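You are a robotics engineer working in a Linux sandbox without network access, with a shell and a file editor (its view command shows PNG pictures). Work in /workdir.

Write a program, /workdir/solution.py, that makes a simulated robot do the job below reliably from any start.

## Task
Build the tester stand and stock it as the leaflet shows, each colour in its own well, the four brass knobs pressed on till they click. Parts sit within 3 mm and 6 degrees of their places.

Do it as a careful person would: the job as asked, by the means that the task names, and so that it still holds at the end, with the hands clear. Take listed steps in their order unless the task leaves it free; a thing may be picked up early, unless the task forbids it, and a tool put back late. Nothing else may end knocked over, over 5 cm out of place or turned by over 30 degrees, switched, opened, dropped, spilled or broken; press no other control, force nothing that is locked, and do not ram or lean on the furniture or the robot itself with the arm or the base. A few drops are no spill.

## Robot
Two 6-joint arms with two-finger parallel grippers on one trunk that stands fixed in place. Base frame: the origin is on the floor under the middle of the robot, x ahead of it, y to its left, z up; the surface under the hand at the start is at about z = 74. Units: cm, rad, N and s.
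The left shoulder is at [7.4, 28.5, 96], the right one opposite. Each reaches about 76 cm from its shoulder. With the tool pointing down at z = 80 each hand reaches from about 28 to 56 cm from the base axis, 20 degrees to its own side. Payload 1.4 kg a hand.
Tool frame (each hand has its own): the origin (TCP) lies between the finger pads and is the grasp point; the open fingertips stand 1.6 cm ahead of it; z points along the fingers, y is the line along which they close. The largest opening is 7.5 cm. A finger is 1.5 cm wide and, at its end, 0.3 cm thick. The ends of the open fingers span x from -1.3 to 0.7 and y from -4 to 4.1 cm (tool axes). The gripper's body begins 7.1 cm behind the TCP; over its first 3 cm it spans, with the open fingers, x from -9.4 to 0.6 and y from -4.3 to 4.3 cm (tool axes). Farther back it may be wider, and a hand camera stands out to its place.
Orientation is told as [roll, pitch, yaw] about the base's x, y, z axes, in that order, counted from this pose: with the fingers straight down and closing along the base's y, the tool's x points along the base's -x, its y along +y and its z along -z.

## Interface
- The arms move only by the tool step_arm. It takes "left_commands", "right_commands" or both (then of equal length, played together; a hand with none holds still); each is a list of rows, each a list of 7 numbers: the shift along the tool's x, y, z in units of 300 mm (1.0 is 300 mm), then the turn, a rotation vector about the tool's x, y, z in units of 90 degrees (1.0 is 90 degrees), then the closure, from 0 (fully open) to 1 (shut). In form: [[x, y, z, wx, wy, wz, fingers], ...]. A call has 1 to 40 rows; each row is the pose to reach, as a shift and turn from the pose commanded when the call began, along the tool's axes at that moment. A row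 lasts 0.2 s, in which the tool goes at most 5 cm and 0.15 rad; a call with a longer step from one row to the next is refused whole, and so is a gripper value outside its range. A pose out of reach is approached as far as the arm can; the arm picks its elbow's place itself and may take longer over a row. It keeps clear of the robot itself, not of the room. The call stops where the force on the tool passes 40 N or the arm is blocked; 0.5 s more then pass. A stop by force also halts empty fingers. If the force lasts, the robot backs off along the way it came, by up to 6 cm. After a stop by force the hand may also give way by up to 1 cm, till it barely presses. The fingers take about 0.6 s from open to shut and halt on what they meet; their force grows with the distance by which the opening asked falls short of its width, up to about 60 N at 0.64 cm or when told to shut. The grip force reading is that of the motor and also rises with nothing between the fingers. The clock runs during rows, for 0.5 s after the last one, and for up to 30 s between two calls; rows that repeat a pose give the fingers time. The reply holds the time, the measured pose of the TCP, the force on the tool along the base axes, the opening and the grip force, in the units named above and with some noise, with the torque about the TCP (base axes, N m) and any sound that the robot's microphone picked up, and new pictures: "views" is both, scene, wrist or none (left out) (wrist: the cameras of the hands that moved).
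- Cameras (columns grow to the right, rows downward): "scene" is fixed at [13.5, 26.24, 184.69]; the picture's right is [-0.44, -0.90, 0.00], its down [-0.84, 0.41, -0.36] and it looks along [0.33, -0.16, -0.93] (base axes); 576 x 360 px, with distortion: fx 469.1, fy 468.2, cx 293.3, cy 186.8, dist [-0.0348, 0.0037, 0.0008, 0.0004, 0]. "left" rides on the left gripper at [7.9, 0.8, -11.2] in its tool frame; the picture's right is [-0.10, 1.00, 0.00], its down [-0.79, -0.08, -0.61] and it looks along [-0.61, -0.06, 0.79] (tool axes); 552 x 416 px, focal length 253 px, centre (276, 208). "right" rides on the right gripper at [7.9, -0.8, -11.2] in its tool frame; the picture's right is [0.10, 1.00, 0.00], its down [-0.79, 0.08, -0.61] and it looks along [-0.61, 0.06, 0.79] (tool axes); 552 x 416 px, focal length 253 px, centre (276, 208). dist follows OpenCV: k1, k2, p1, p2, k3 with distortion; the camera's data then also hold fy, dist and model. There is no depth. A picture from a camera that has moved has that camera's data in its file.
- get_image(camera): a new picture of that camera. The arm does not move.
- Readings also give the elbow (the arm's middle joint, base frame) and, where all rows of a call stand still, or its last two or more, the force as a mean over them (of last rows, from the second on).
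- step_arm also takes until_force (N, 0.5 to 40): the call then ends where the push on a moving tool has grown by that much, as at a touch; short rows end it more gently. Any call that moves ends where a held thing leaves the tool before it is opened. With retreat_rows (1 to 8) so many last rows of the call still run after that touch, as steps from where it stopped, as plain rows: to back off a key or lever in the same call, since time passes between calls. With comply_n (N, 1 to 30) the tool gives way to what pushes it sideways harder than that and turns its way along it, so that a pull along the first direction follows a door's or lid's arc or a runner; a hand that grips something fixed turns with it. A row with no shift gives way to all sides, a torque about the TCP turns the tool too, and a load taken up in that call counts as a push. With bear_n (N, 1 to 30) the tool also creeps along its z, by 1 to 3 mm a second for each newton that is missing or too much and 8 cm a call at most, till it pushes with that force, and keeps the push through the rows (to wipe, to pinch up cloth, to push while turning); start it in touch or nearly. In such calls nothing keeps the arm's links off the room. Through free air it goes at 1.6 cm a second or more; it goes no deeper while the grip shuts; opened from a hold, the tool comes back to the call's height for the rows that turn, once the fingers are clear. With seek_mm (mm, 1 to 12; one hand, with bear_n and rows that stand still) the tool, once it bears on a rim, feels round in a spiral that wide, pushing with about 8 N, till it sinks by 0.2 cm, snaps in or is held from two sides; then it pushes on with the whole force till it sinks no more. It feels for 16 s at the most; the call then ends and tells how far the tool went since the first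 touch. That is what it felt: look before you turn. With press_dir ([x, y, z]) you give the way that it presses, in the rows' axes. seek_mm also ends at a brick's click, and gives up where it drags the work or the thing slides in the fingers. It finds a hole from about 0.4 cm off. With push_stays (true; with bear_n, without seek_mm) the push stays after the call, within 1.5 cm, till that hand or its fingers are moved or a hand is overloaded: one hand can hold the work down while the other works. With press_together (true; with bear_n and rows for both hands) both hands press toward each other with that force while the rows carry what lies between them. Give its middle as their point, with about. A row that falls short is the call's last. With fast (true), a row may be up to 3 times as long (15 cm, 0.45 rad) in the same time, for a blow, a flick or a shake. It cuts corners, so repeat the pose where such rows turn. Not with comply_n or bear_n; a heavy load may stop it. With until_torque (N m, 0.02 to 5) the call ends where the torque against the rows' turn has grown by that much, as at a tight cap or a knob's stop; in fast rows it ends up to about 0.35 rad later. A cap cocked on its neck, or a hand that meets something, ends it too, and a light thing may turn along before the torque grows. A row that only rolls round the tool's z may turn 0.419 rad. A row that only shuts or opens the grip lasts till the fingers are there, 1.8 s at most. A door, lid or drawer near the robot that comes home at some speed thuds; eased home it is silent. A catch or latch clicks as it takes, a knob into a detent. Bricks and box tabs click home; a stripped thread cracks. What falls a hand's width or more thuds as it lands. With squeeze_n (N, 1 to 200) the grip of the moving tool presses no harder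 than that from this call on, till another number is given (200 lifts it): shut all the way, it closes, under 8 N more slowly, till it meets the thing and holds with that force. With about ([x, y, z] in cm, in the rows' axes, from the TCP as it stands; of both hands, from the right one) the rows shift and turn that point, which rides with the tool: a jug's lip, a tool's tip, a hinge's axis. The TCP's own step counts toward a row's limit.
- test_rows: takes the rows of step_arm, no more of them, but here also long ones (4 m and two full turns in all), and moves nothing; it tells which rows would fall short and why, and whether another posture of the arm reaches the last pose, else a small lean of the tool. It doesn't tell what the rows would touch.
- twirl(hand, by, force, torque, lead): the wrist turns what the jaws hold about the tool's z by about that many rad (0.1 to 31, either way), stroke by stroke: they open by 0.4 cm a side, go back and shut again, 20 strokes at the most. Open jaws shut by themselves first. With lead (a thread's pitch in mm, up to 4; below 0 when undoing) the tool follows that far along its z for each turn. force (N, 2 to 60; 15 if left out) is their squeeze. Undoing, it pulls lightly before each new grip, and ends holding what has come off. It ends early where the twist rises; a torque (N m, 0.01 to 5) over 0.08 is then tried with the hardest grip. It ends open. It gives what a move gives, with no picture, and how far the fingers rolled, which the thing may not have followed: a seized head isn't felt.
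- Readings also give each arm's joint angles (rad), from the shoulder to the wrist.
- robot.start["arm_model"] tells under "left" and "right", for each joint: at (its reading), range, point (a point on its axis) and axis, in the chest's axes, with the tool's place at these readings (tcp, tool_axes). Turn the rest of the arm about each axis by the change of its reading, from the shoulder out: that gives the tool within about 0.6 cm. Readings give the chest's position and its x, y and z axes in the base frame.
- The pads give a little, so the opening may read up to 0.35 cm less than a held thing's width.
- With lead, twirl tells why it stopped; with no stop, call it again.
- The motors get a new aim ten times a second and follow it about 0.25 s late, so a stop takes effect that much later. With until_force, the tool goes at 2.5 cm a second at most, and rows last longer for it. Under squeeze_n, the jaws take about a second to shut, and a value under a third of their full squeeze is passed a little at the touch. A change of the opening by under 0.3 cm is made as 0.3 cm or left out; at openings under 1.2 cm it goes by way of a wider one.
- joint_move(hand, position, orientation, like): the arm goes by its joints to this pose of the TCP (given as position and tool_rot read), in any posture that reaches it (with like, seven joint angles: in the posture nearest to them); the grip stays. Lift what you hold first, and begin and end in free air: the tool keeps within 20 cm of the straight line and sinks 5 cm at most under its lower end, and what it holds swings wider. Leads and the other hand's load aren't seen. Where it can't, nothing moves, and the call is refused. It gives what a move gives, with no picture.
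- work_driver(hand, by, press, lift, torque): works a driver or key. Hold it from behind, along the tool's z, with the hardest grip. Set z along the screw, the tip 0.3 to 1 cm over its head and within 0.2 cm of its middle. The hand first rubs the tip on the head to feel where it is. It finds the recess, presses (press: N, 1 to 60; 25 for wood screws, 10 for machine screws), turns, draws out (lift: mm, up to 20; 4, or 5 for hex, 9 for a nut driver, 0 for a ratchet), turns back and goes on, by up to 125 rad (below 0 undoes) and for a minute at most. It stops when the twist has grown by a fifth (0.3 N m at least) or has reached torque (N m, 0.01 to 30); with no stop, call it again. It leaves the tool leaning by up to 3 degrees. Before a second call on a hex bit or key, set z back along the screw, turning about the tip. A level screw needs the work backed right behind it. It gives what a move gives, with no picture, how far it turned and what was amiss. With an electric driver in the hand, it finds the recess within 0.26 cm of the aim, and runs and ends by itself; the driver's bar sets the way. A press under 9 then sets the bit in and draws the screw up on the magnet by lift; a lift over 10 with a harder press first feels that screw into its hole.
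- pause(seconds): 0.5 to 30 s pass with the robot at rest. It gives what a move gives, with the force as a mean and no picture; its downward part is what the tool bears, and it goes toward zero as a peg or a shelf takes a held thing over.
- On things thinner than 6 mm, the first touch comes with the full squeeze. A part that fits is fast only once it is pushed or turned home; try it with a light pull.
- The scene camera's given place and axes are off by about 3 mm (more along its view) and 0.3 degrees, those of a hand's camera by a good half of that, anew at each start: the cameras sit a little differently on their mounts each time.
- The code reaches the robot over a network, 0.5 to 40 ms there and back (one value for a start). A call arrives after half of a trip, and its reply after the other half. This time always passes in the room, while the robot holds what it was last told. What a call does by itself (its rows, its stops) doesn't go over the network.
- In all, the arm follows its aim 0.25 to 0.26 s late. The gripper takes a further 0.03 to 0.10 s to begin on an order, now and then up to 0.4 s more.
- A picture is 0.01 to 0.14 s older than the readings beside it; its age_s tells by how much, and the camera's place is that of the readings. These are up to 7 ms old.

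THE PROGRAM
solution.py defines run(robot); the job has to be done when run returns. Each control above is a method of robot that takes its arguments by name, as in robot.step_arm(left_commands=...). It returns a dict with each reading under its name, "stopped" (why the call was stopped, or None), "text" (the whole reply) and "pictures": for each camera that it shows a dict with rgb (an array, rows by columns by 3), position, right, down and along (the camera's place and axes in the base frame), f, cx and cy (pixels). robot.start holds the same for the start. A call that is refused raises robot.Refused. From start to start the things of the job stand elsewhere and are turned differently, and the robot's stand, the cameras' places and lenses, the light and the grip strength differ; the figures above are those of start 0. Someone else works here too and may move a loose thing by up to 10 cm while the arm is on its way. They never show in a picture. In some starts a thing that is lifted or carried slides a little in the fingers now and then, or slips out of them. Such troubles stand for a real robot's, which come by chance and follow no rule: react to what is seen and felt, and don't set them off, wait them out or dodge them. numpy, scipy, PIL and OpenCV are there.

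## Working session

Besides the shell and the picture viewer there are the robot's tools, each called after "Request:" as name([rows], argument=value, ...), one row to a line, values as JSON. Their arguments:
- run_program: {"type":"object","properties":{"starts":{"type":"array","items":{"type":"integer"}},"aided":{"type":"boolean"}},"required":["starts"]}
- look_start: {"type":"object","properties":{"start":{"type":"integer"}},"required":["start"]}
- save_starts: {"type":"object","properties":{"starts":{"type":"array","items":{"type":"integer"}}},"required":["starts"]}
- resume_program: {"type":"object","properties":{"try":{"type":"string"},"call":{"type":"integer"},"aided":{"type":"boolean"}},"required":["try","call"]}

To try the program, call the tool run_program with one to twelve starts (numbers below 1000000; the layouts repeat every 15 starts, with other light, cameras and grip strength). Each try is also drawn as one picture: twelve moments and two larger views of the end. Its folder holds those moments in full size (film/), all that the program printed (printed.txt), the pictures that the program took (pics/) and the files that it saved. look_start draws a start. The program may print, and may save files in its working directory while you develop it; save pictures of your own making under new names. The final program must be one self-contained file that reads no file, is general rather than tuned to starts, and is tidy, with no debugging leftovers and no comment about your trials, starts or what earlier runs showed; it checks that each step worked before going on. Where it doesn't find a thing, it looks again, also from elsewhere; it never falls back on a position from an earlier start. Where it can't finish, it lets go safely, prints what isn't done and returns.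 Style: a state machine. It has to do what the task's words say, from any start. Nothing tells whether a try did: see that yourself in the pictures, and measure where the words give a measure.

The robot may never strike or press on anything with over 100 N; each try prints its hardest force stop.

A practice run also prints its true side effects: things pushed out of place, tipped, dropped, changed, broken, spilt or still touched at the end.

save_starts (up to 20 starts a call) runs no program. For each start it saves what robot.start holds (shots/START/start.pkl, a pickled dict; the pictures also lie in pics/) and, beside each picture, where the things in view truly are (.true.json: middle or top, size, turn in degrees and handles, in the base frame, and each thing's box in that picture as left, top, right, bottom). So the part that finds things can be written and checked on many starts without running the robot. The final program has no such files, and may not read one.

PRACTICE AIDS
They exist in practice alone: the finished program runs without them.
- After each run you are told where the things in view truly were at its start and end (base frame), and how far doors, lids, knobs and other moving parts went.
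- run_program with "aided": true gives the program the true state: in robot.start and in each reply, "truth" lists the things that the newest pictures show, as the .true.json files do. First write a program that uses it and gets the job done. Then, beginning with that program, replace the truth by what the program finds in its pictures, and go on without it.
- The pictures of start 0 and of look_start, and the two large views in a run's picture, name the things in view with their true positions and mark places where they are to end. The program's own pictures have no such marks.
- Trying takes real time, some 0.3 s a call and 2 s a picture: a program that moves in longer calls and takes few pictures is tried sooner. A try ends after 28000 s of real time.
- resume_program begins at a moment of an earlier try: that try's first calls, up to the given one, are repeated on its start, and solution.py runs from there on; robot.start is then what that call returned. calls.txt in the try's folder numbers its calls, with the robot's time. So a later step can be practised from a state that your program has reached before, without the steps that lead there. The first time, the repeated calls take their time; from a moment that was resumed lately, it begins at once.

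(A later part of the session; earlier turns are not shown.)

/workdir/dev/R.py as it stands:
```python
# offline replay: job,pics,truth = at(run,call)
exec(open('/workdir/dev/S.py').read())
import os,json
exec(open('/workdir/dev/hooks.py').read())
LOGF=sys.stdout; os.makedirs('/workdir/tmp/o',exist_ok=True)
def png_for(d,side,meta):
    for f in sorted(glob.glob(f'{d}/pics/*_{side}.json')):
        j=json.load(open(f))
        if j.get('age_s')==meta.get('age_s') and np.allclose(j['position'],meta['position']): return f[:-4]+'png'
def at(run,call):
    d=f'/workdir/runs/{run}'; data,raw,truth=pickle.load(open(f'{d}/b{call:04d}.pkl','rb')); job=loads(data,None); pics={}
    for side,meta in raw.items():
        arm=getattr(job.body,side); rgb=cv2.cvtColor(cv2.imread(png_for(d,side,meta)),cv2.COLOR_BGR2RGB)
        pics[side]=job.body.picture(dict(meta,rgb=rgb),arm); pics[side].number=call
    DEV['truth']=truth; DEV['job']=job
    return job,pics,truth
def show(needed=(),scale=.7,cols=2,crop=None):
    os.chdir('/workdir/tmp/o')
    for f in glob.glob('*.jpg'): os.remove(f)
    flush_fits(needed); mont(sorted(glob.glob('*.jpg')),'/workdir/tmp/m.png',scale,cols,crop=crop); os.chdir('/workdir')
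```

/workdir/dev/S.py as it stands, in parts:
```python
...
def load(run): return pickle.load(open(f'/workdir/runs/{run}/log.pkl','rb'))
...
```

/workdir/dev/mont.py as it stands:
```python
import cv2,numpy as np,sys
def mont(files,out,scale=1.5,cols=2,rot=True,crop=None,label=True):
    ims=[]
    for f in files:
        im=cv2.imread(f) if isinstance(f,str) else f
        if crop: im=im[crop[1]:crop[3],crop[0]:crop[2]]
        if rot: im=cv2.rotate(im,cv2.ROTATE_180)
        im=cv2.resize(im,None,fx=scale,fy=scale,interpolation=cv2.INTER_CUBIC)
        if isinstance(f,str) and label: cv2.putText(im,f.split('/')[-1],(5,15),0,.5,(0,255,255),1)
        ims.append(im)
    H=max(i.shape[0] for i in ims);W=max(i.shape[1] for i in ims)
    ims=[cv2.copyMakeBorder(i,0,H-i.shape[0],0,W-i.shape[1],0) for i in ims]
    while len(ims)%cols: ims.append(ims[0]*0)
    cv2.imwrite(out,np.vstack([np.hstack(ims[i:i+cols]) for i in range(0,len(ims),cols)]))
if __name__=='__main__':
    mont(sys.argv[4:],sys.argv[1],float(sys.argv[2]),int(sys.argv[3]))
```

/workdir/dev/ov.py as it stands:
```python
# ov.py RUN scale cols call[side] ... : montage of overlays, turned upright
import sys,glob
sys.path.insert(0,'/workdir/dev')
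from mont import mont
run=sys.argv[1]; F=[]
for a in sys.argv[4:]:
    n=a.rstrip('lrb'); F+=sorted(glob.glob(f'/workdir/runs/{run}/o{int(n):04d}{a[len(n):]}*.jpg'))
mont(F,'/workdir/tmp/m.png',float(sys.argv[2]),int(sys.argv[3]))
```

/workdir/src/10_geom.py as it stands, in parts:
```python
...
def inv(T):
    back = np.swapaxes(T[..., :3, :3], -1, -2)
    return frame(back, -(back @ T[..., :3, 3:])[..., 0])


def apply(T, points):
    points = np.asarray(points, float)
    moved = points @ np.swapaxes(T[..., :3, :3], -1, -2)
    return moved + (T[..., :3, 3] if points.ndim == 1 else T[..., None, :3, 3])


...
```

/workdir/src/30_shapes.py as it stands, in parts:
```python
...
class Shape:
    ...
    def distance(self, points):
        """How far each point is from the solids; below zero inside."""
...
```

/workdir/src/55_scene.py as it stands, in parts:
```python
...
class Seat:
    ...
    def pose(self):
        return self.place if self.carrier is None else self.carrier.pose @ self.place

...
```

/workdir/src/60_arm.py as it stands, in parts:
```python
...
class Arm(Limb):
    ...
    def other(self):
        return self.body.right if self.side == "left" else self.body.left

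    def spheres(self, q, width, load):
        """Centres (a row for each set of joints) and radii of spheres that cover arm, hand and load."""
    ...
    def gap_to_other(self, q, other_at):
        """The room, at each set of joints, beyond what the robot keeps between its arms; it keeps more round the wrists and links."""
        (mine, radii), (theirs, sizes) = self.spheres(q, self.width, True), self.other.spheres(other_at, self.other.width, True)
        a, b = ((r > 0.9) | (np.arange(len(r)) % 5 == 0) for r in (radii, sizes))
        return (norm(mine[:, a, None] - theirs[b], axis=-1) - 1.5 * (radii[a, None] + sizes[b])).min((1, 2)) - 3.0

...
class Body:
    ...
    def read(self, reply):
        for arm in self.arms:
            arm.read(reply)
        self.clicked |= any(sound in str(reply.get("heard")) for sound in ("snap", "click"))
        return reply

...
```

```bash
cd /workdir && awk '/^== c/{n=substr($2,2)+0} n>=120 && n<=176' runs/028_start6/log.txt | grep -v " app " | cut -c1-230
```

```text
== c123 t266 CARRY plain shelf (18)
  c124 271.1 r travel.follow n21 dq[-483 -699 -164 1436  514  470] p[ 28.95 -29.9  100.7 ] w7.5 F[0.2, 0.7, -2.3] 
  c125 277.2 l travel.follow n26 dq[ -766   576 -1423   683   -41  -925] p[44.22 -3.04 87.95] w4.95 F[-8.3, 6.4, -3.1] 
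  c126 281.4 r travel.follow n17 dq[ 505  -76  501 -943  -69  -93] p[ 33.27 -13.71  93.27] w7.5 F[-0.9, -1.9, 1.9] 
   pic c127 l: plain s 0.91/133/0.2 [-0.   0.1  0.2 -0.   0.1  0. ]; !plain s 0.90/133/0.1 [-0.1  0.1  0.2 -0.   0.5  0. ]
   pic c127 r: plain s 0.90/177/1.0 [0.4 0.6 0.6 0.2 0.2 0. ]; !plain s 0.91/181/0.5 [0.6 1.2 0.6 0.5 0.2 0.5]; side pa 0.89/113/1.2 [ 0.4  0.6  0.   0.2 -0.2  0.5]; side pa 0.69/86/0.3 [ 0.2  0.  -0.1  0.   0.   0.1]
      true [-1.41  0.38 12.4 ] z[85.7, 87.2] yaw-1 est [-1.34  0.32 12.44] yaw-0.8
  c128 284.5 l straight.follow n6 dq[  -5   35   60 -101   -5  -23] p[44.58 -3.24 84.86] w4.95 F[-0.1, -1.1, 1.2] 
  c129 285.8 l straight.follow n4 dq[  8  38 -63  29   3  13] p[45.1  -3.55 84.64] w4.95 F[-8.4, 7.0, -2.3] 
== c129 t286 ALIGN plain shelf (18)
   pic c136 l: plain s 0.87/133/0.3 [ 0.  -0.  -0.1 -0.   0.1  0.1]; !plain s 0.88/133/0.2 [-0.  -0.  -0.1 -0.   0.3  0.1]; !side pa 0.38/16/0.8 [-0.3 -0.1 -0.   0.  -0.1 -0. ]; !side pa 0.50/26/1.5 [ 2.6  0.3 -0.2  0.  -2.6  2.1]
   pic c136 r: plain s 0.90/228/0.8 [ 0.2  0.1  0.4 -0.  -0.2  0.1]; !plain s 0.93/227/0.4 [ 0.8  0.5  0.2  0.2 -0.5  0.4]; side pa 0.85/118/0.9 [ 0.7  0.1  0.1  0.1 -0.3  0.4]; side pa 0.58/52/0.4 [-0.2  0.1  0.  -0.  -0.1 -0. ];
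      true [ 0.  -0.1  8.6] z[81.8, 83.5] yaw0 est [ 0.03 -0.15  8.66] yaw0.0
     miss 2.7 [ 1.7  0.4 -0.   0.2  1.   0.1] h0.35
   pic c147 l: !plain s 0.35/135/0.7 [ 0.1  0.1 -0.5 -0.2  0.  -0. ]; plain s 0.85/122/0.5 [-0.  -0.9 -0.4 -4.2  0.2  0.1]
   pic c147 r: plain s 0.87/222/0.8 [ 0.4  0.3  0.5  0.1 -0.6  0.1]; !plain s 0.88/222/0.4 [ 0.9  0.6  0.4  0.2 -0.7  0.3]; side pa 0.89/114/0.5 [ 0.2  0.3  0.2  0.2 -0.2  0.1]; side pa 0.70/69/0.2 [ 0.2 -0.   0.1 -0.  -0.1  0. ]
      true [ 0.4  -0.19  9.4 ] z[81.4, 85.4] yaw0 est [ 0.46 -0.3   9.44] yaw0.5
     miss 8.9 [-1.1  0.8  0.1  4.   0.5 -0.3] h1.13
   pic c155 l: base 0.96/102/3.8; plain s 0.88/115/0.7 [-0.  -0.1 -0.2 -0.4  0.1 -0. ]; !plain s 0.89/116/0.1 [-0.1 -0.3 -0.4 -0.6  0.2  0. ]
   pic c155 r: plain s 0.88/234/0.8 [ 0.   0.1 -0.1 -0.2 -0.4  0.1]; !plain s 0.87/234/0.4 [ 0.3  0.4 -0.2 -0.1 -0.5  0.4]; side pa 0.76/116/0.5 [ 0.3  0.3  0.   0.1 -0.1  0.1]; side pa 0.63/52/0.5 [ 0.4 -0.1 -0.  -0.  -0.2  0. ];
      true [-0.1  0.1  8.4] z[81.5, 83.3] yaw0 est [-0.09  0.05  8.47] yaw0.1
     miss inf [ 2.5 -1.2 -0.1  0.4  0.7  0.1] h0.16
   pic c166 l: !plain s 0.35/119/0.7 [ 0.1  0.1 -0.3 -0.3  0.1 -0. ]; plain s 0.94/108/0.6 [-0.1 -1.1 -0.4 -4.8  0.3  0.1]; !side pa 0.54/13/0.4 [ 0.2  0.   0.  -0.  -0.   0. ]; !side pa 0.64/11/0.8 [ 0.7 -0.8  1.3  0.7 -0.6  0.3]
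   pic c166 r: plain s 0.89/233/0.5 [ 0.   0.2  0.4  0.1 -0.4  0.1]; !plain s 0.89/234/0.5 [ 0.2  0.6  0.3  0.4 -0.4  0.5]; side pa 0.79/117/0.3 [ 0.4  0.1 -0.   0.1 -0.2  0.1]; !side pa 0.55/38/0.2 [-0.1  0.   0.1  0.   0.1 -0. ]
      true [-0.11  0.4   7.5 ] z[79.7, 83.2] yaw0 est [-0.06  0.31  7.46] yaw-0.1
     miss inf [ 0.2 -1.1  0.   5.   1.   0.3] h-0.84
  c167 357.5 l approach n8 dq[ -27   24 -141  -24  -70  -39] p[47.75 -5.73 85.41] w4.95 F[-25.1, 27.8, -1.2] stopped in row 5 (left hand): the force on the tool passed its limit at 40 N (the readings are from after the stop); the 
== c167 t358 RECOVER plain shelf (18) TROUBLE the left arm stopped in row 5 (left hand): the force on the tool passed its limit at 40 N (the readings are from after the stop); the commanded pose is now the measured one
  c168 358.1 l recover.rest n1 dq[ 0 32  8 37 -1  2] p[46.85 -4.73 83.74] w4.95 F[7.3, -8.8, -0.7] stopped in row 1 (left hand): the force on the tool passed its limit at 40 N (the readings are from after the stop); the commanded 
== c168 t358 RECOVER plain shelf (18) TROUBLE the left arm stopped in row 1 (left hand): the force on the tool passed its limit at 40 N (the readings are from after the stop); the commanded pose is now the measured one
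  c169 358.8 l recover.rest n1 dq[ 1  2 15  5  1 -3] p[46.55 -4.35 83.31] w4.95 F[-1.9, 2.8, -4.6] 
  c170 360.4 l straight.follow n5 dq[  1  -4 -10  10   2  -3] p[46.53 -4.32 83.66] w4.95 F[-2.8, 2.6, -4.5] 
   pic c171 l: !base 0.34/119/5.0; base 0.81/122/3.7; !easel 0.94/68/4.9; plain s 0.87/107/2.3 [-0.1 -0.2  0.3 -1.1  0.4 -0.3]; !plain s 0.87/107/0.5 [-0.1 -0.4  0.1 -1.6  0.7 -0.4]
   pic c171 r: !base 0.29/423/0.7; !easel 0.84/147/4.5; !plain s 0.63/239/3.3 [-2.3  0.2 -1.  -0.8 -0.2  0.4]; plain s 0.85/238/2.4 [-2.6  8.8 -1.  -0.4 -0.1  1. ]
      true [ 0.2 -0.2  7.9] z[79.8, 83.9] yaw1 est [0.85 0.03 7.6 ] yaw2.0
== c171 t361 CARRY plain shelf (18)
  c172 366.1 r travel.follow n17 dq[-509   69 -500  957   76   91] p[ 28.65 -30.05 100.81] w7.5 F[-3.3, 0.3, -3.8] 
  c173 366.8 l sync n0 dq[  3   7 -13   3   1 -12] p[46.57 -4.28 83.46] w4.95 F[1.2, 0.1, -2.3] 
  c174 373.6 l travel.follow n26 dq[-37 -76 -13 -86  19  11] p[47.44 -8.05 87.57] w4.95 F[-14.2, 14.3, -6.8] stopped in row 26 (left hand): the force on the tool passed its limit at 40 N (the readings are from after the stop); the
== c174 t374 RECOVER plain shelf (18) TROUBLE the left arm stopped in row 26 (left hand): the force on the tool passed its limit at 40 N (the readings are from after the stop); the commanded pose is now the measured one
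  c175 374.9 l recover.rest n1 dq[-3 -1 31 17  1 -3] p[46.63 -7.42 86.73] w4.95 F[-15.6, 17.4, -7.0] stopped in row 1 (left hand): the arm was blocked; the commanded pose is now the measured one
== c175 t375 RECOVER plain shelf (18) TROUBLE the left arm stopped in row 1 (left hand): the arm was blocked; the commanded pose is now the measured one
  c176 375.8 l recover.rest n1 dq[  1  24 -11  10  -1   0] p[46.48 -7.25 85.92] w4.95 F[8.4, -9.0, -0.3] 
  c177 377.3 l straight.follow n5 dq[ 0 68  5 56  4 -2] p[44.94 -5.61 82.5 ] w4.95 F[-7.5, 8.6, -6.7] stopped in row 4 (left hand): the force on the tool passed its limit at 40 N (the readings are from after the stop); the command
```

```bash
cd /workdir && python3 dev/ov.py 028_start0 0.6 3 649 658 665 && cp tmp/m.png tmp/m1.png && python3 dev/ov.py 028_start6 0.6 3 136 147 155 && cp tmp/m.png tmp/m2.png; awk '/^== c/{n=substr($2,2)+0} n>=129 && n<=130' runs/028_start6/log.txt | grep " app " | cut -c1-130
```

```text
  c130 app 0345 left[ 4 -1 -3  0  2  6] [1.8 0.5 1.1] drift[ 0 -4 -4 -1 -1  0]
  c131 app 045 left[  4  -2 -11   8   5   5] [ 1.8 -0.1  3.7] drift[ 1 -4 -4 -1  1  2]
  c132 app 01345 left[ 2  2 -7 -4  1 -3] [ 2.4 -1.4  1. ] drift[ 1 -3 -4 -2  1  1]
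  c133 app 0345 left[-3  1  4 -1 -5 -5] [-1.1  0.1 -1.3] drift[ 0 -3 -4 -3  0  0]
  c134 app 045 left[ 0  1 -4  3  4  4] [-0.3 -0.6  0.5] drift[ 0 -3 -4 -3  0  1]
  c135 app 045 left[ 0 -4 -1  1  0 -1] [ 0.3 -0.4  2. ] drift[ 0 -3 -4 -3  0  0]
  c137 app 012345 left[-1 12 -7 16 -8  8] [-1.7  3.  -4.2] drift[ 0 -1 -6  1 -2  2]
  c138 app 01345 left[ 0  9  2 11 -9  6] [-1.8  4.  -4.7] drift[ 0  1 -6  4 -4  4]
  c139 app 01345 left[-1 10 -2 11 -9  5] [-1.6  2.9 -4.3] drift[-1  3 -6  6 -6  5]
  c140 app 01345 left[ 3  6  8 10 -5  7] [-1.8  5.3 -4.7] drift[ 0  4 -6  9 -7  7]
  c141 app 01345 left[ 4  3 16  0  0  5] [-1.7  4.5 -5.5] drift[ 1  5 -6  9 -7  8]
  c142 app 01345 left[ 1 11 -1  9 -3  2] [-1.8  2.9 -5.1] drift[ 1  7 -6 11 -8  8]
  c143 app 01345 left[ 1  3 12  0 -5  2] [-1.7  3.3 -4.7] drift[ 1  8 -6 11 -9  9]
  c144 app 01345 left[-2  8  6  1 -3  2] [-2.   1.5 -5.1] drift[  1   8  -6  12 -10   9]
  c145 app 01345 left[-1  3 16 -6 -2  2] [-2.2  1.8 -5.4] drift[  1   8  -6  10 -11  10]
  c146 app 012345 left[ 2 -3 13 -2  4  4] [-1.5  2.  -2.1] drift[ 1  7 -4  9 -9 11]
  c148 app 012345 left[  0   3 -28  -1   4 -10] [ 3.6 -5.3  4.9] drift[ 1  8 -6  9 -8  8]
  c149 app 01345 left[ -2  -8  -7 -12   6 -14] [ 1.8 -5.4  5.2] drift[ 0  6 -6  6 -7  5]
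  c150 app 01345 left[ -1 -16  11 -10  11  -2] [-0.7 -2.8  4.7] drift[ 0  4 -6  4 -4  5]
  c151 app 01345 left[ -1   2 -18  11   1  -7] [ 0.  -1.5  3.2] drift[ 0  5 -6  7 -4  3]
  c152 app 0145 left[-1 -7 -8  0 11 -2] [ 0.4 -3.7  4.9] drift[ 0  3 -6  7 -1  2]
  c153 app 01345 left[  1  -9  10 -16   0  -4] [ 1.9 -1.5  1.6] drift[ 0  1 -6  3 -1  1]
  c154 app 0345 left[ 1 -7  9 -5  3  0] [-0.1  0.3  0.9] drift[ 0  1 -6  2 -1  1]
  c156 app 012345 left[ -2  14 -12  16  -1   6] [-2.1  1.6 -3.6] drift[ 0  3 -8  5 -1  3]
  c157 app 01345 left[ -1 -12  35  -1   1   3] [-4.8  4.2 -2.6] drift[ 0  1 -8  5 -1  3]
  c158 app 0345 left[  0 -17  -7  11   6 -16] [-0.9 -1.3  9.6] drift[ 0  1 -8  8  0  0]
  c159 app 01345 left[  0  -2  -6   4   4 -11] [-0.5 -1.   2.5] drift[ 0  0 -8  9  1 -2]
  c160 app 045 left[ 0  0  1  6  8 -5] [-2.2  0.4 -0.1] drift[ 0  0 -8  9  3 -4]
  c161 app 0345 left[ 0 -7 -9 11  7 -9] [-0.8 -1.   5.7] drift[ 0  0 -8 12  5 -6]
  c162 app 01345 left[  0   8 -20  10   1  -8] [ 0.3 -0.9  0.8] drift[ 0  2 -8 14  5 -8]
  c163 app 0345 left[ -1 -15   0   4   5  -7] [-1.  -1.6  6.8] drift[  0   2  -8  14   6 -10]
  c164 app 01345 left[  1  -9 -24  16   2  -4] [ 1.8 -2.  10.1] drift[  0   0  -8  14   7 -11]
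  c165 app 0145 left[  0 -21 -16  14   3  -4] [ 1.1 -2.7 13.9] drift[  0  -2  -8  14   8 -12]
```

View /workdir/tmp/m1.png

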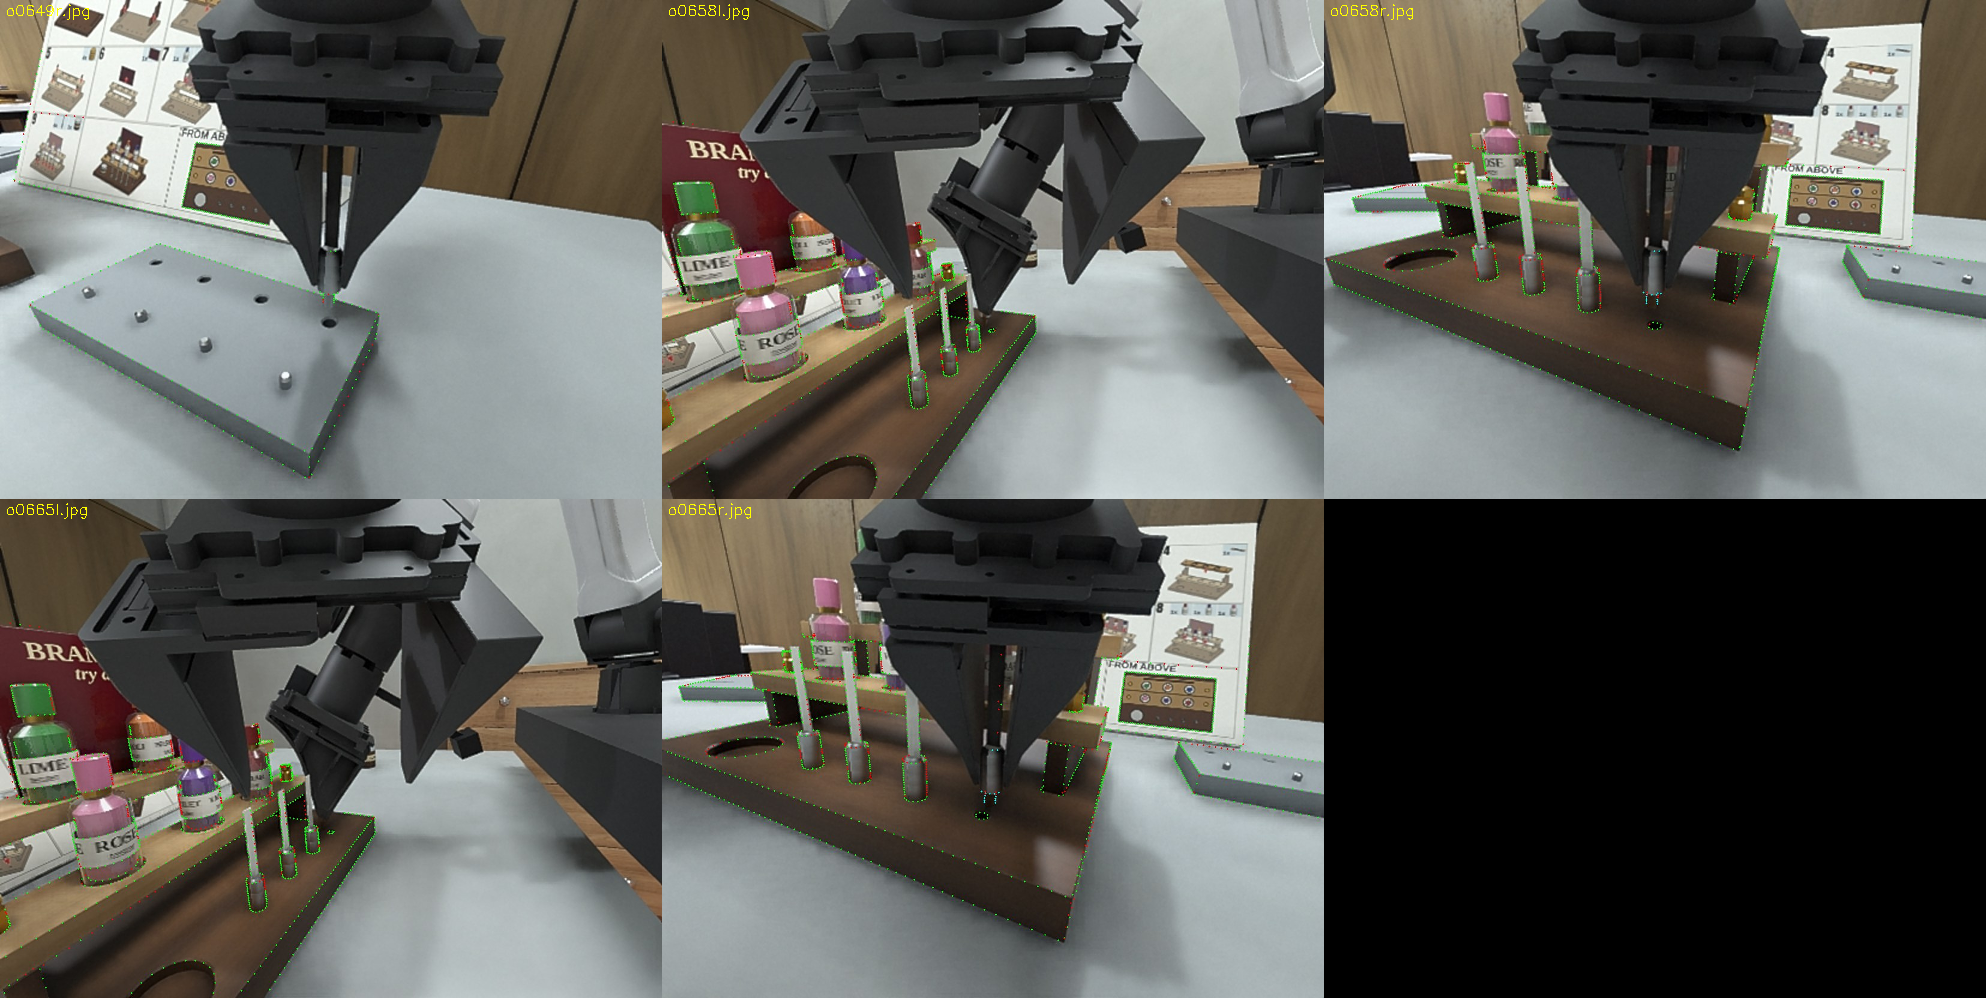

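View /workdir/tmp/m2.png

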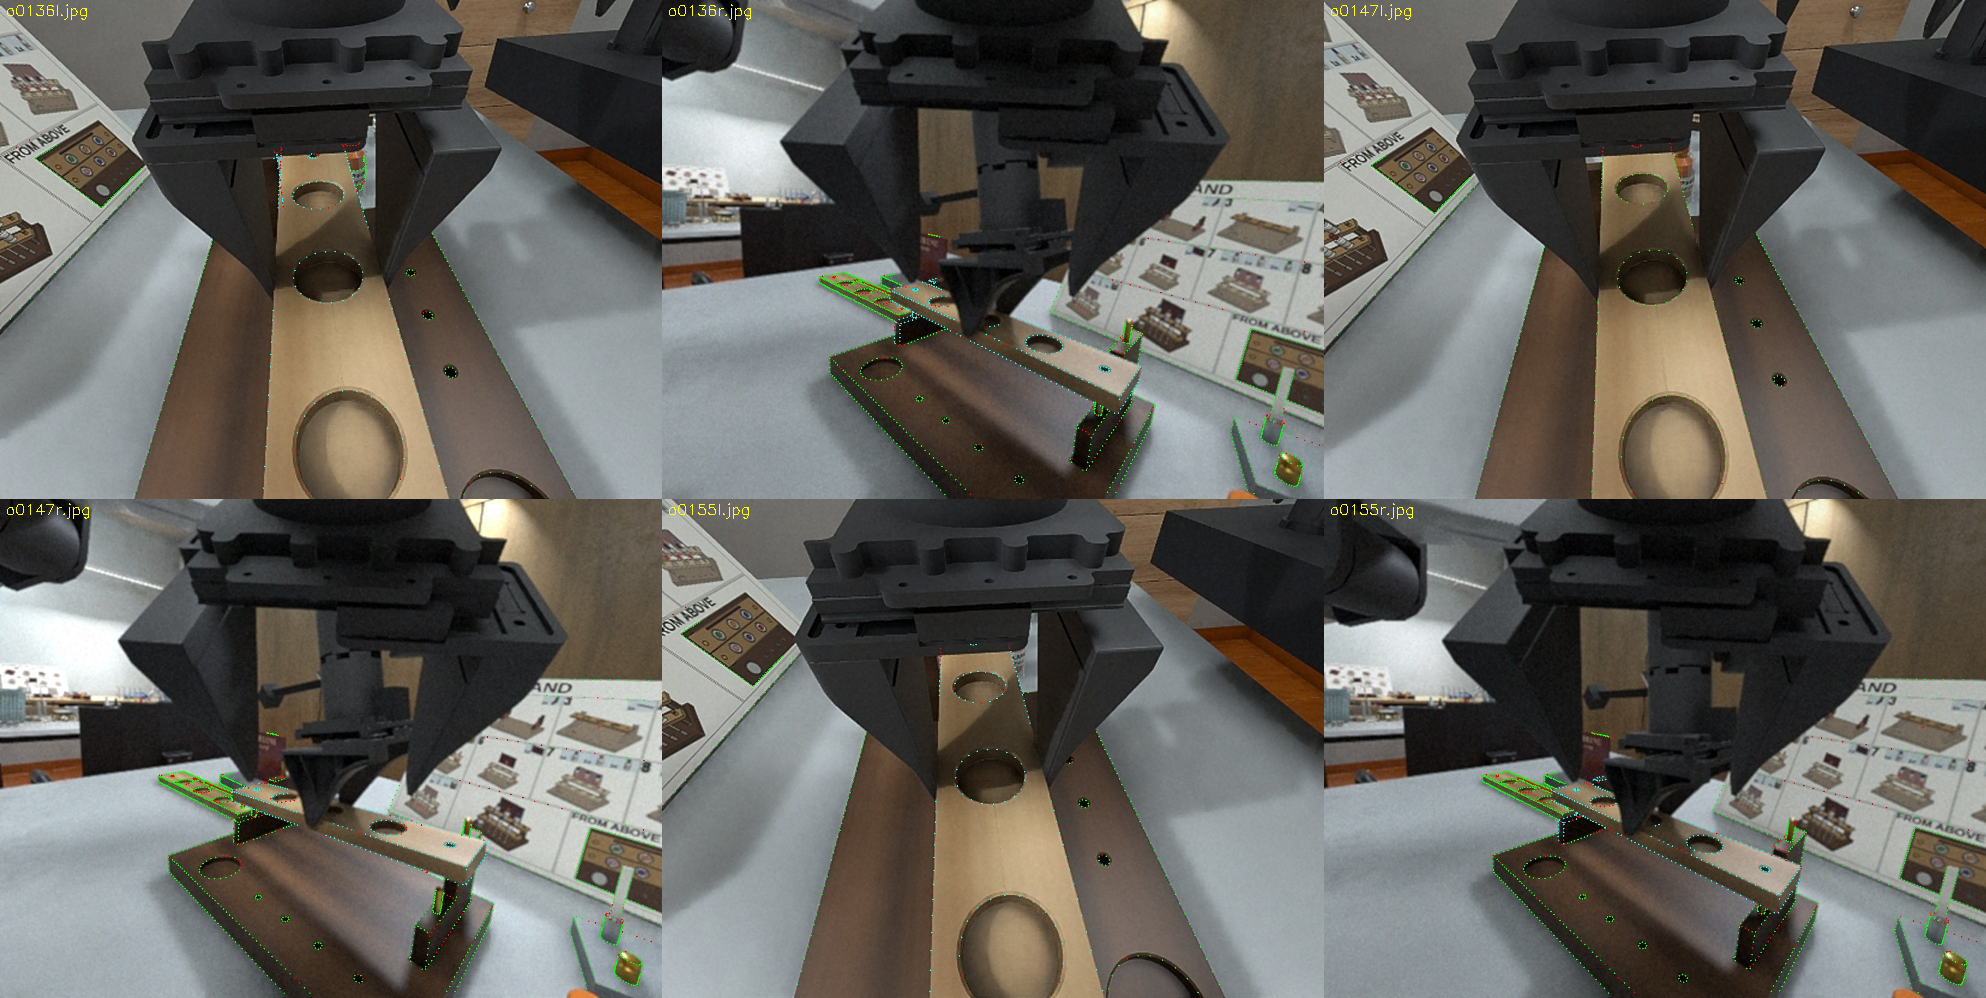

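```bash
cd /workdir && grep -n "cost" runs/028_start6/log.txt | tail -2; cat > tmp/a1.py <<'E'
exec(open('/workdir/dev/R.py').read())
for c in (127,136,147,155,166):
    job,pics,truth=at('028_start6',c)
    a=job.body.left; sc=job.scene
    for t in sc.panels+[sc.base, sc.leaflet]:
        cen,r=a.spheres(a.q[None],a.width,False)
        d=t.shape.distance(apply(inv(t.pose),cen[0]))-r
        i=d.argmin(); print(c,t.name,'gap %.2f'%d[i],'sphere',i,'in tool',apply(inv(a.pose),cen[0][i]),r[i], end=' || ')
    print('\n   q',a.q,'gap other',a.gap_to_other(a.q[None],a.other.q), 'tool z',a.pose[:3,2])
rec=pickle.load(open('runs/028_start6/rec.pkl','rb'))
for r in rec:
    if 128<=r['n']<=167: print(r['n'],r['who'],r['r']['left_contact_force'],r['r']['left_wrist_torque'],r['r']['left_width'], r['r']['left_position'])
E
python3 tmp/a1.py
```

```text
96:     left cost 0.9 pinch [3.4 0.  7.6] pitch 35 cpu 0.0 
177:     left cost 0.5 pinch [0.  0.  1.3] pitch 10 cpu 0.0 
127 side panel gap 10.78 sphere 24 in tool [-7.43  2.85 -5.4 ] 0.37391304347826093 || 127 side panel gap 11.36 sphere 96 in tool [  8.9   0.  -12.3] 2.6 || 127 base gap 9.97 sphere 39 in tool [ 0.5  -2.63  1.35] 0.15 || 127 leaflet gap 27.13 sphere 13 in tool [-0.67  2.62  1.35] 0.15 || 
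   q [-0.79  0.88  0.91  1.07  0.11  0.83] gap other [2.09] tool z [-0.   -0.18 -0.98]
136 side panel gap 7.51 sphere 25 in tool [-8.8   2.87 -6.2 ] 0.4 || 136 side panel gap 7.67 sphere 96 in tool [  8.9  -0.  -12.3] 2.6 || 136 base gap 6.26 sphere 39 in tool [ 0.5  -2.62  1.35] 0.15 || 136 leaflet gap 24.28 sphere 13 in tool [-0.67  2.62  1.35] 0.15 || 
   q [-0.78  0.95  0.93  0.97  0.1   0.83] gap other [3.08] tool z [ 0.02 -0.18 -0.98]
147 side panel gap 7.65 sphere 25 in tool [-8.8   2.87 -6.2 ] 0.4 || 147 side panel gap 7.92 sphere 96 in tool [  8.9   0.  -12.3] 2.6 || 147 base gap 6.71 sphere 39 in tool [ 0.5  -2.63  1.35] 0.15 || 147 leaflet gap 24.20 sphere 13 in tool [-0.67  2.62  1.35] 0.15 || 
   q [-0.77  0.97  0.86  1.01  0.1   0.83] gap other [3.22] tool z [ 0.02 -0.18 -0.98]
155 side panel gap 6.51 sphere 25 in tool [-8.8   2.87 -6.2 ] 0.4 || 155 side panel gap 8.40 sphere 96 in tool [  8.9  -0.  -12.3] 2.6 || 155 base gap 6.23 sphere 39 in tool [ 0.5  -2.63  1.35] 0.15 || 155 leaflet gap 24.23 sphere 13 in tool [-0.67  2.62  1.35] 0.15 || 
   q [-0.79  1.06  0.72  1.13  0.05  0.82] gap other [2.08] tool z [ 0.01 -0.1  -1.  ]
166 side panel gap 5.67 sphere 25 in tool [-8.8   2.87 -6.2 ] 0.4 || 166 side panel gap 7.57 sphere 96 in tool [  8.9  -0.  -12.3] 2.6 || 166 base gap 5.19 sphere 0 in tool [0.5  2.62 1.35] 0.15 || 166 leaflet gap 24.01 sphere 13 in tool [-0.67  2.62  1.35] 0.15 || 
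   q [-0.79  1.11  0.67  1.16  0.05  0.83] gap other [1.82] tool z [-0.01 -0.08 -1.  ]
128 straight.follow [-0.1, -1.1, 1.2] [0.03, 0.05, -0.07] 4.95 [43.47, -5.92, 86.12]
129 straight.follow [-8.4, 7.0, -2.3] [-0.07, -0.06, 0.03] 4.95 [44.15, -6.03, 85.91]
130 approach [-2.2, 1.7, -2.3] [-0.03, -0.11, 0.07] 4.95 [44.67, -5.92, 85.86]
131 approach [3.8, -4.9, -0.5] [0.08, -0.02, 0.08] 4.95 [44.62, -5.82, 85.47]
132 approach [-5.5, 4.4, -1.4] [0.0, -0.05, 0.07] 4.95 [44.58, -5.72, 85.68]
133 approach [-0.3, -0.3, -1.6] [-0.05, -0.09, 0.05] 4.95 [44.89, -5.81, 85.86]
134 approach [-1.4, 0.9, -1.5] [0.0, -0.06, 0.04] 4.95 [44.85, -5.8, 85.82]
135 approach [1.8, -2.8, -1.8] [-0.01, -0.03, 0.06] 4.95 [44.79, -5.82, 85.6]
136 pictures [2.0, -2.7, -1.7] [0.04, -0.04, 0.07] 4.95 [44.79, -5.82, 85.61]
137 approach [-8.1, 7.0, -0.2] [-0.21, -0.08, 0.19] 4.95 [45.23, -6.11, 86.42]
138 approach [-9.0, 6.8, -0.9] [-0.17, -0.1, 0.15] 4.95 [45.2, -6.18, 86.46]
139 approach [-8.1, 7.0, -0.3] [-0.24, -0.05, 0.15] 4.95 [45.2, -6.09, 86.43]
140 approach [-2.4, 2.5, 0.8] [-0.24, -0.07, 0.21] 4.95 [45.19, -6.32, 86.47]
141 approach [0.0, -1.1, 2.2] [-0.15, -0.02, 0.09] 4.95 [45.19, -6.26, 86.54]
142 approach [-3.7, 1.9, 2.2] [-0.16, -0.04, 0.16] 4.95 [45.23, -6.09, 86.48]
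143 approach [-9.1, 8.5, -0.5] [-0.23, -0.04, 0.1] 4.95 [45.21, -6.11, 86.4]
144 approach [-8.1, 6.6, -0.6] [-0.19, -0.06, 0.21] 4.95 [45.27, -5.94, 86.44]
145 approach [-9.6, 7.0, -0.4] [-0.27, -0.05, 0.17] 4.95 [45.29, -5.96, 86.46]
146 approach [-6.9, 5.0, 0.9] [-0.22, -0.02, 0.17] 4.95 [45.17, -6.0, 86.15]
147 pictures [-5.5, 4.5, 0.2] [-0.23, -0.08, 0.16] 4.95 [45.17, -6.0, 86.15]
148 approach [-5.3, 4.6, -0.6] [-0.01, -0.06, 0.07] 4.95 [44.6, -5.51, 84.91]
149 approach [-9.7, 9.3, -2.4] [-0.02, -0.09, 0.08] 4.95 [44.73, -5.46, 84.92]
150 approach [5.0, -4.7, 2.2] [0.09, 0.06, 0.04] 4.95 [44.96, -5.71, 85.02]
151 approach [-1.1, 0.1, 0.2] [0.0, -0.08, 0.08] 4.95 [44.91, -5.86, 85.22]
152 approach [0.6, -0.9, 1.2] [0.06, 0.02, 0.06] 4.95 [44.83, -5.61, 85.0]
153 approach [-5.9, 5.3, -1.7] [-0.05, -0.1, 0.07] 4.95 [44.68, -5.84, 85.34]
154 approach [0.5, -1.0, -0.7] [-0.01, -0.08, 0.08] 4.95 [44.86, -5.99, 85.26]
155 pictures [1.1, -0.9, -1.7] [0.01, -0.07, 0.1] 4.95 [44.86, -5.98, 85.26]
156 approach [-9.0, 6.8, 0.3] [-0.17, -0.08, 0.13] 4.95 [45.43, -6.34, 86.22]
157 approach [3.1, -2.7, 2.5] [-0.22, -0.03, 0.15] 4.95 [45.63, -6.55, 86.09]
158 approach [8.7, -8.1, -0.5] [0.06, -0.04, -0.04] 4.95 [45.32, -6.07, 85.01]
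159 approach [-8.7, 8.1, -2.0] [-0.05, -0.1, -0.02] 4.95 [45.21, -6.03, 85.44]
160 approach [-5.3, 5.7, -2.9] [-0.05, -0.1, -0.03] 4.95 [45.33, -6.12, 85.47]
161 approach [-0.9, 1.6, -2.2] [0.02, -0.09, -0.04] 4.95 [45.22, -6.02, 84.85]
162 approach [-8.5, 7.9, -2.5] [-0.02, -0.05, -0.02] 4.95 [45.11, -6.02, 85.62]
163 approach [6.8, -8.5, -1.6] [0.05, -0.11, -0.05] 4.95 [45.21, -5.94, 84.91]
164 approach [-4.1, 3.0, -2.6] [-0.02, -0.12, -0.06] 4.95 [44.95, -5.93, 84.65]
165 approach [-4.4, 4.3, -3.3] [-0.05, -0.13, -0.02] 4.95 [44.99, -5.85, 84.25]
166 pictures [-4.7, 4.6, -3.2] [-0.07, -0.11, -0.07] 4.95 [44.99, -5.85, 84.26]
167 approach [-25.1, 27.8, -1.2] [-0.7, -0.45, -0.14] 4.95 [46.99, -8.5, 87.33]
```

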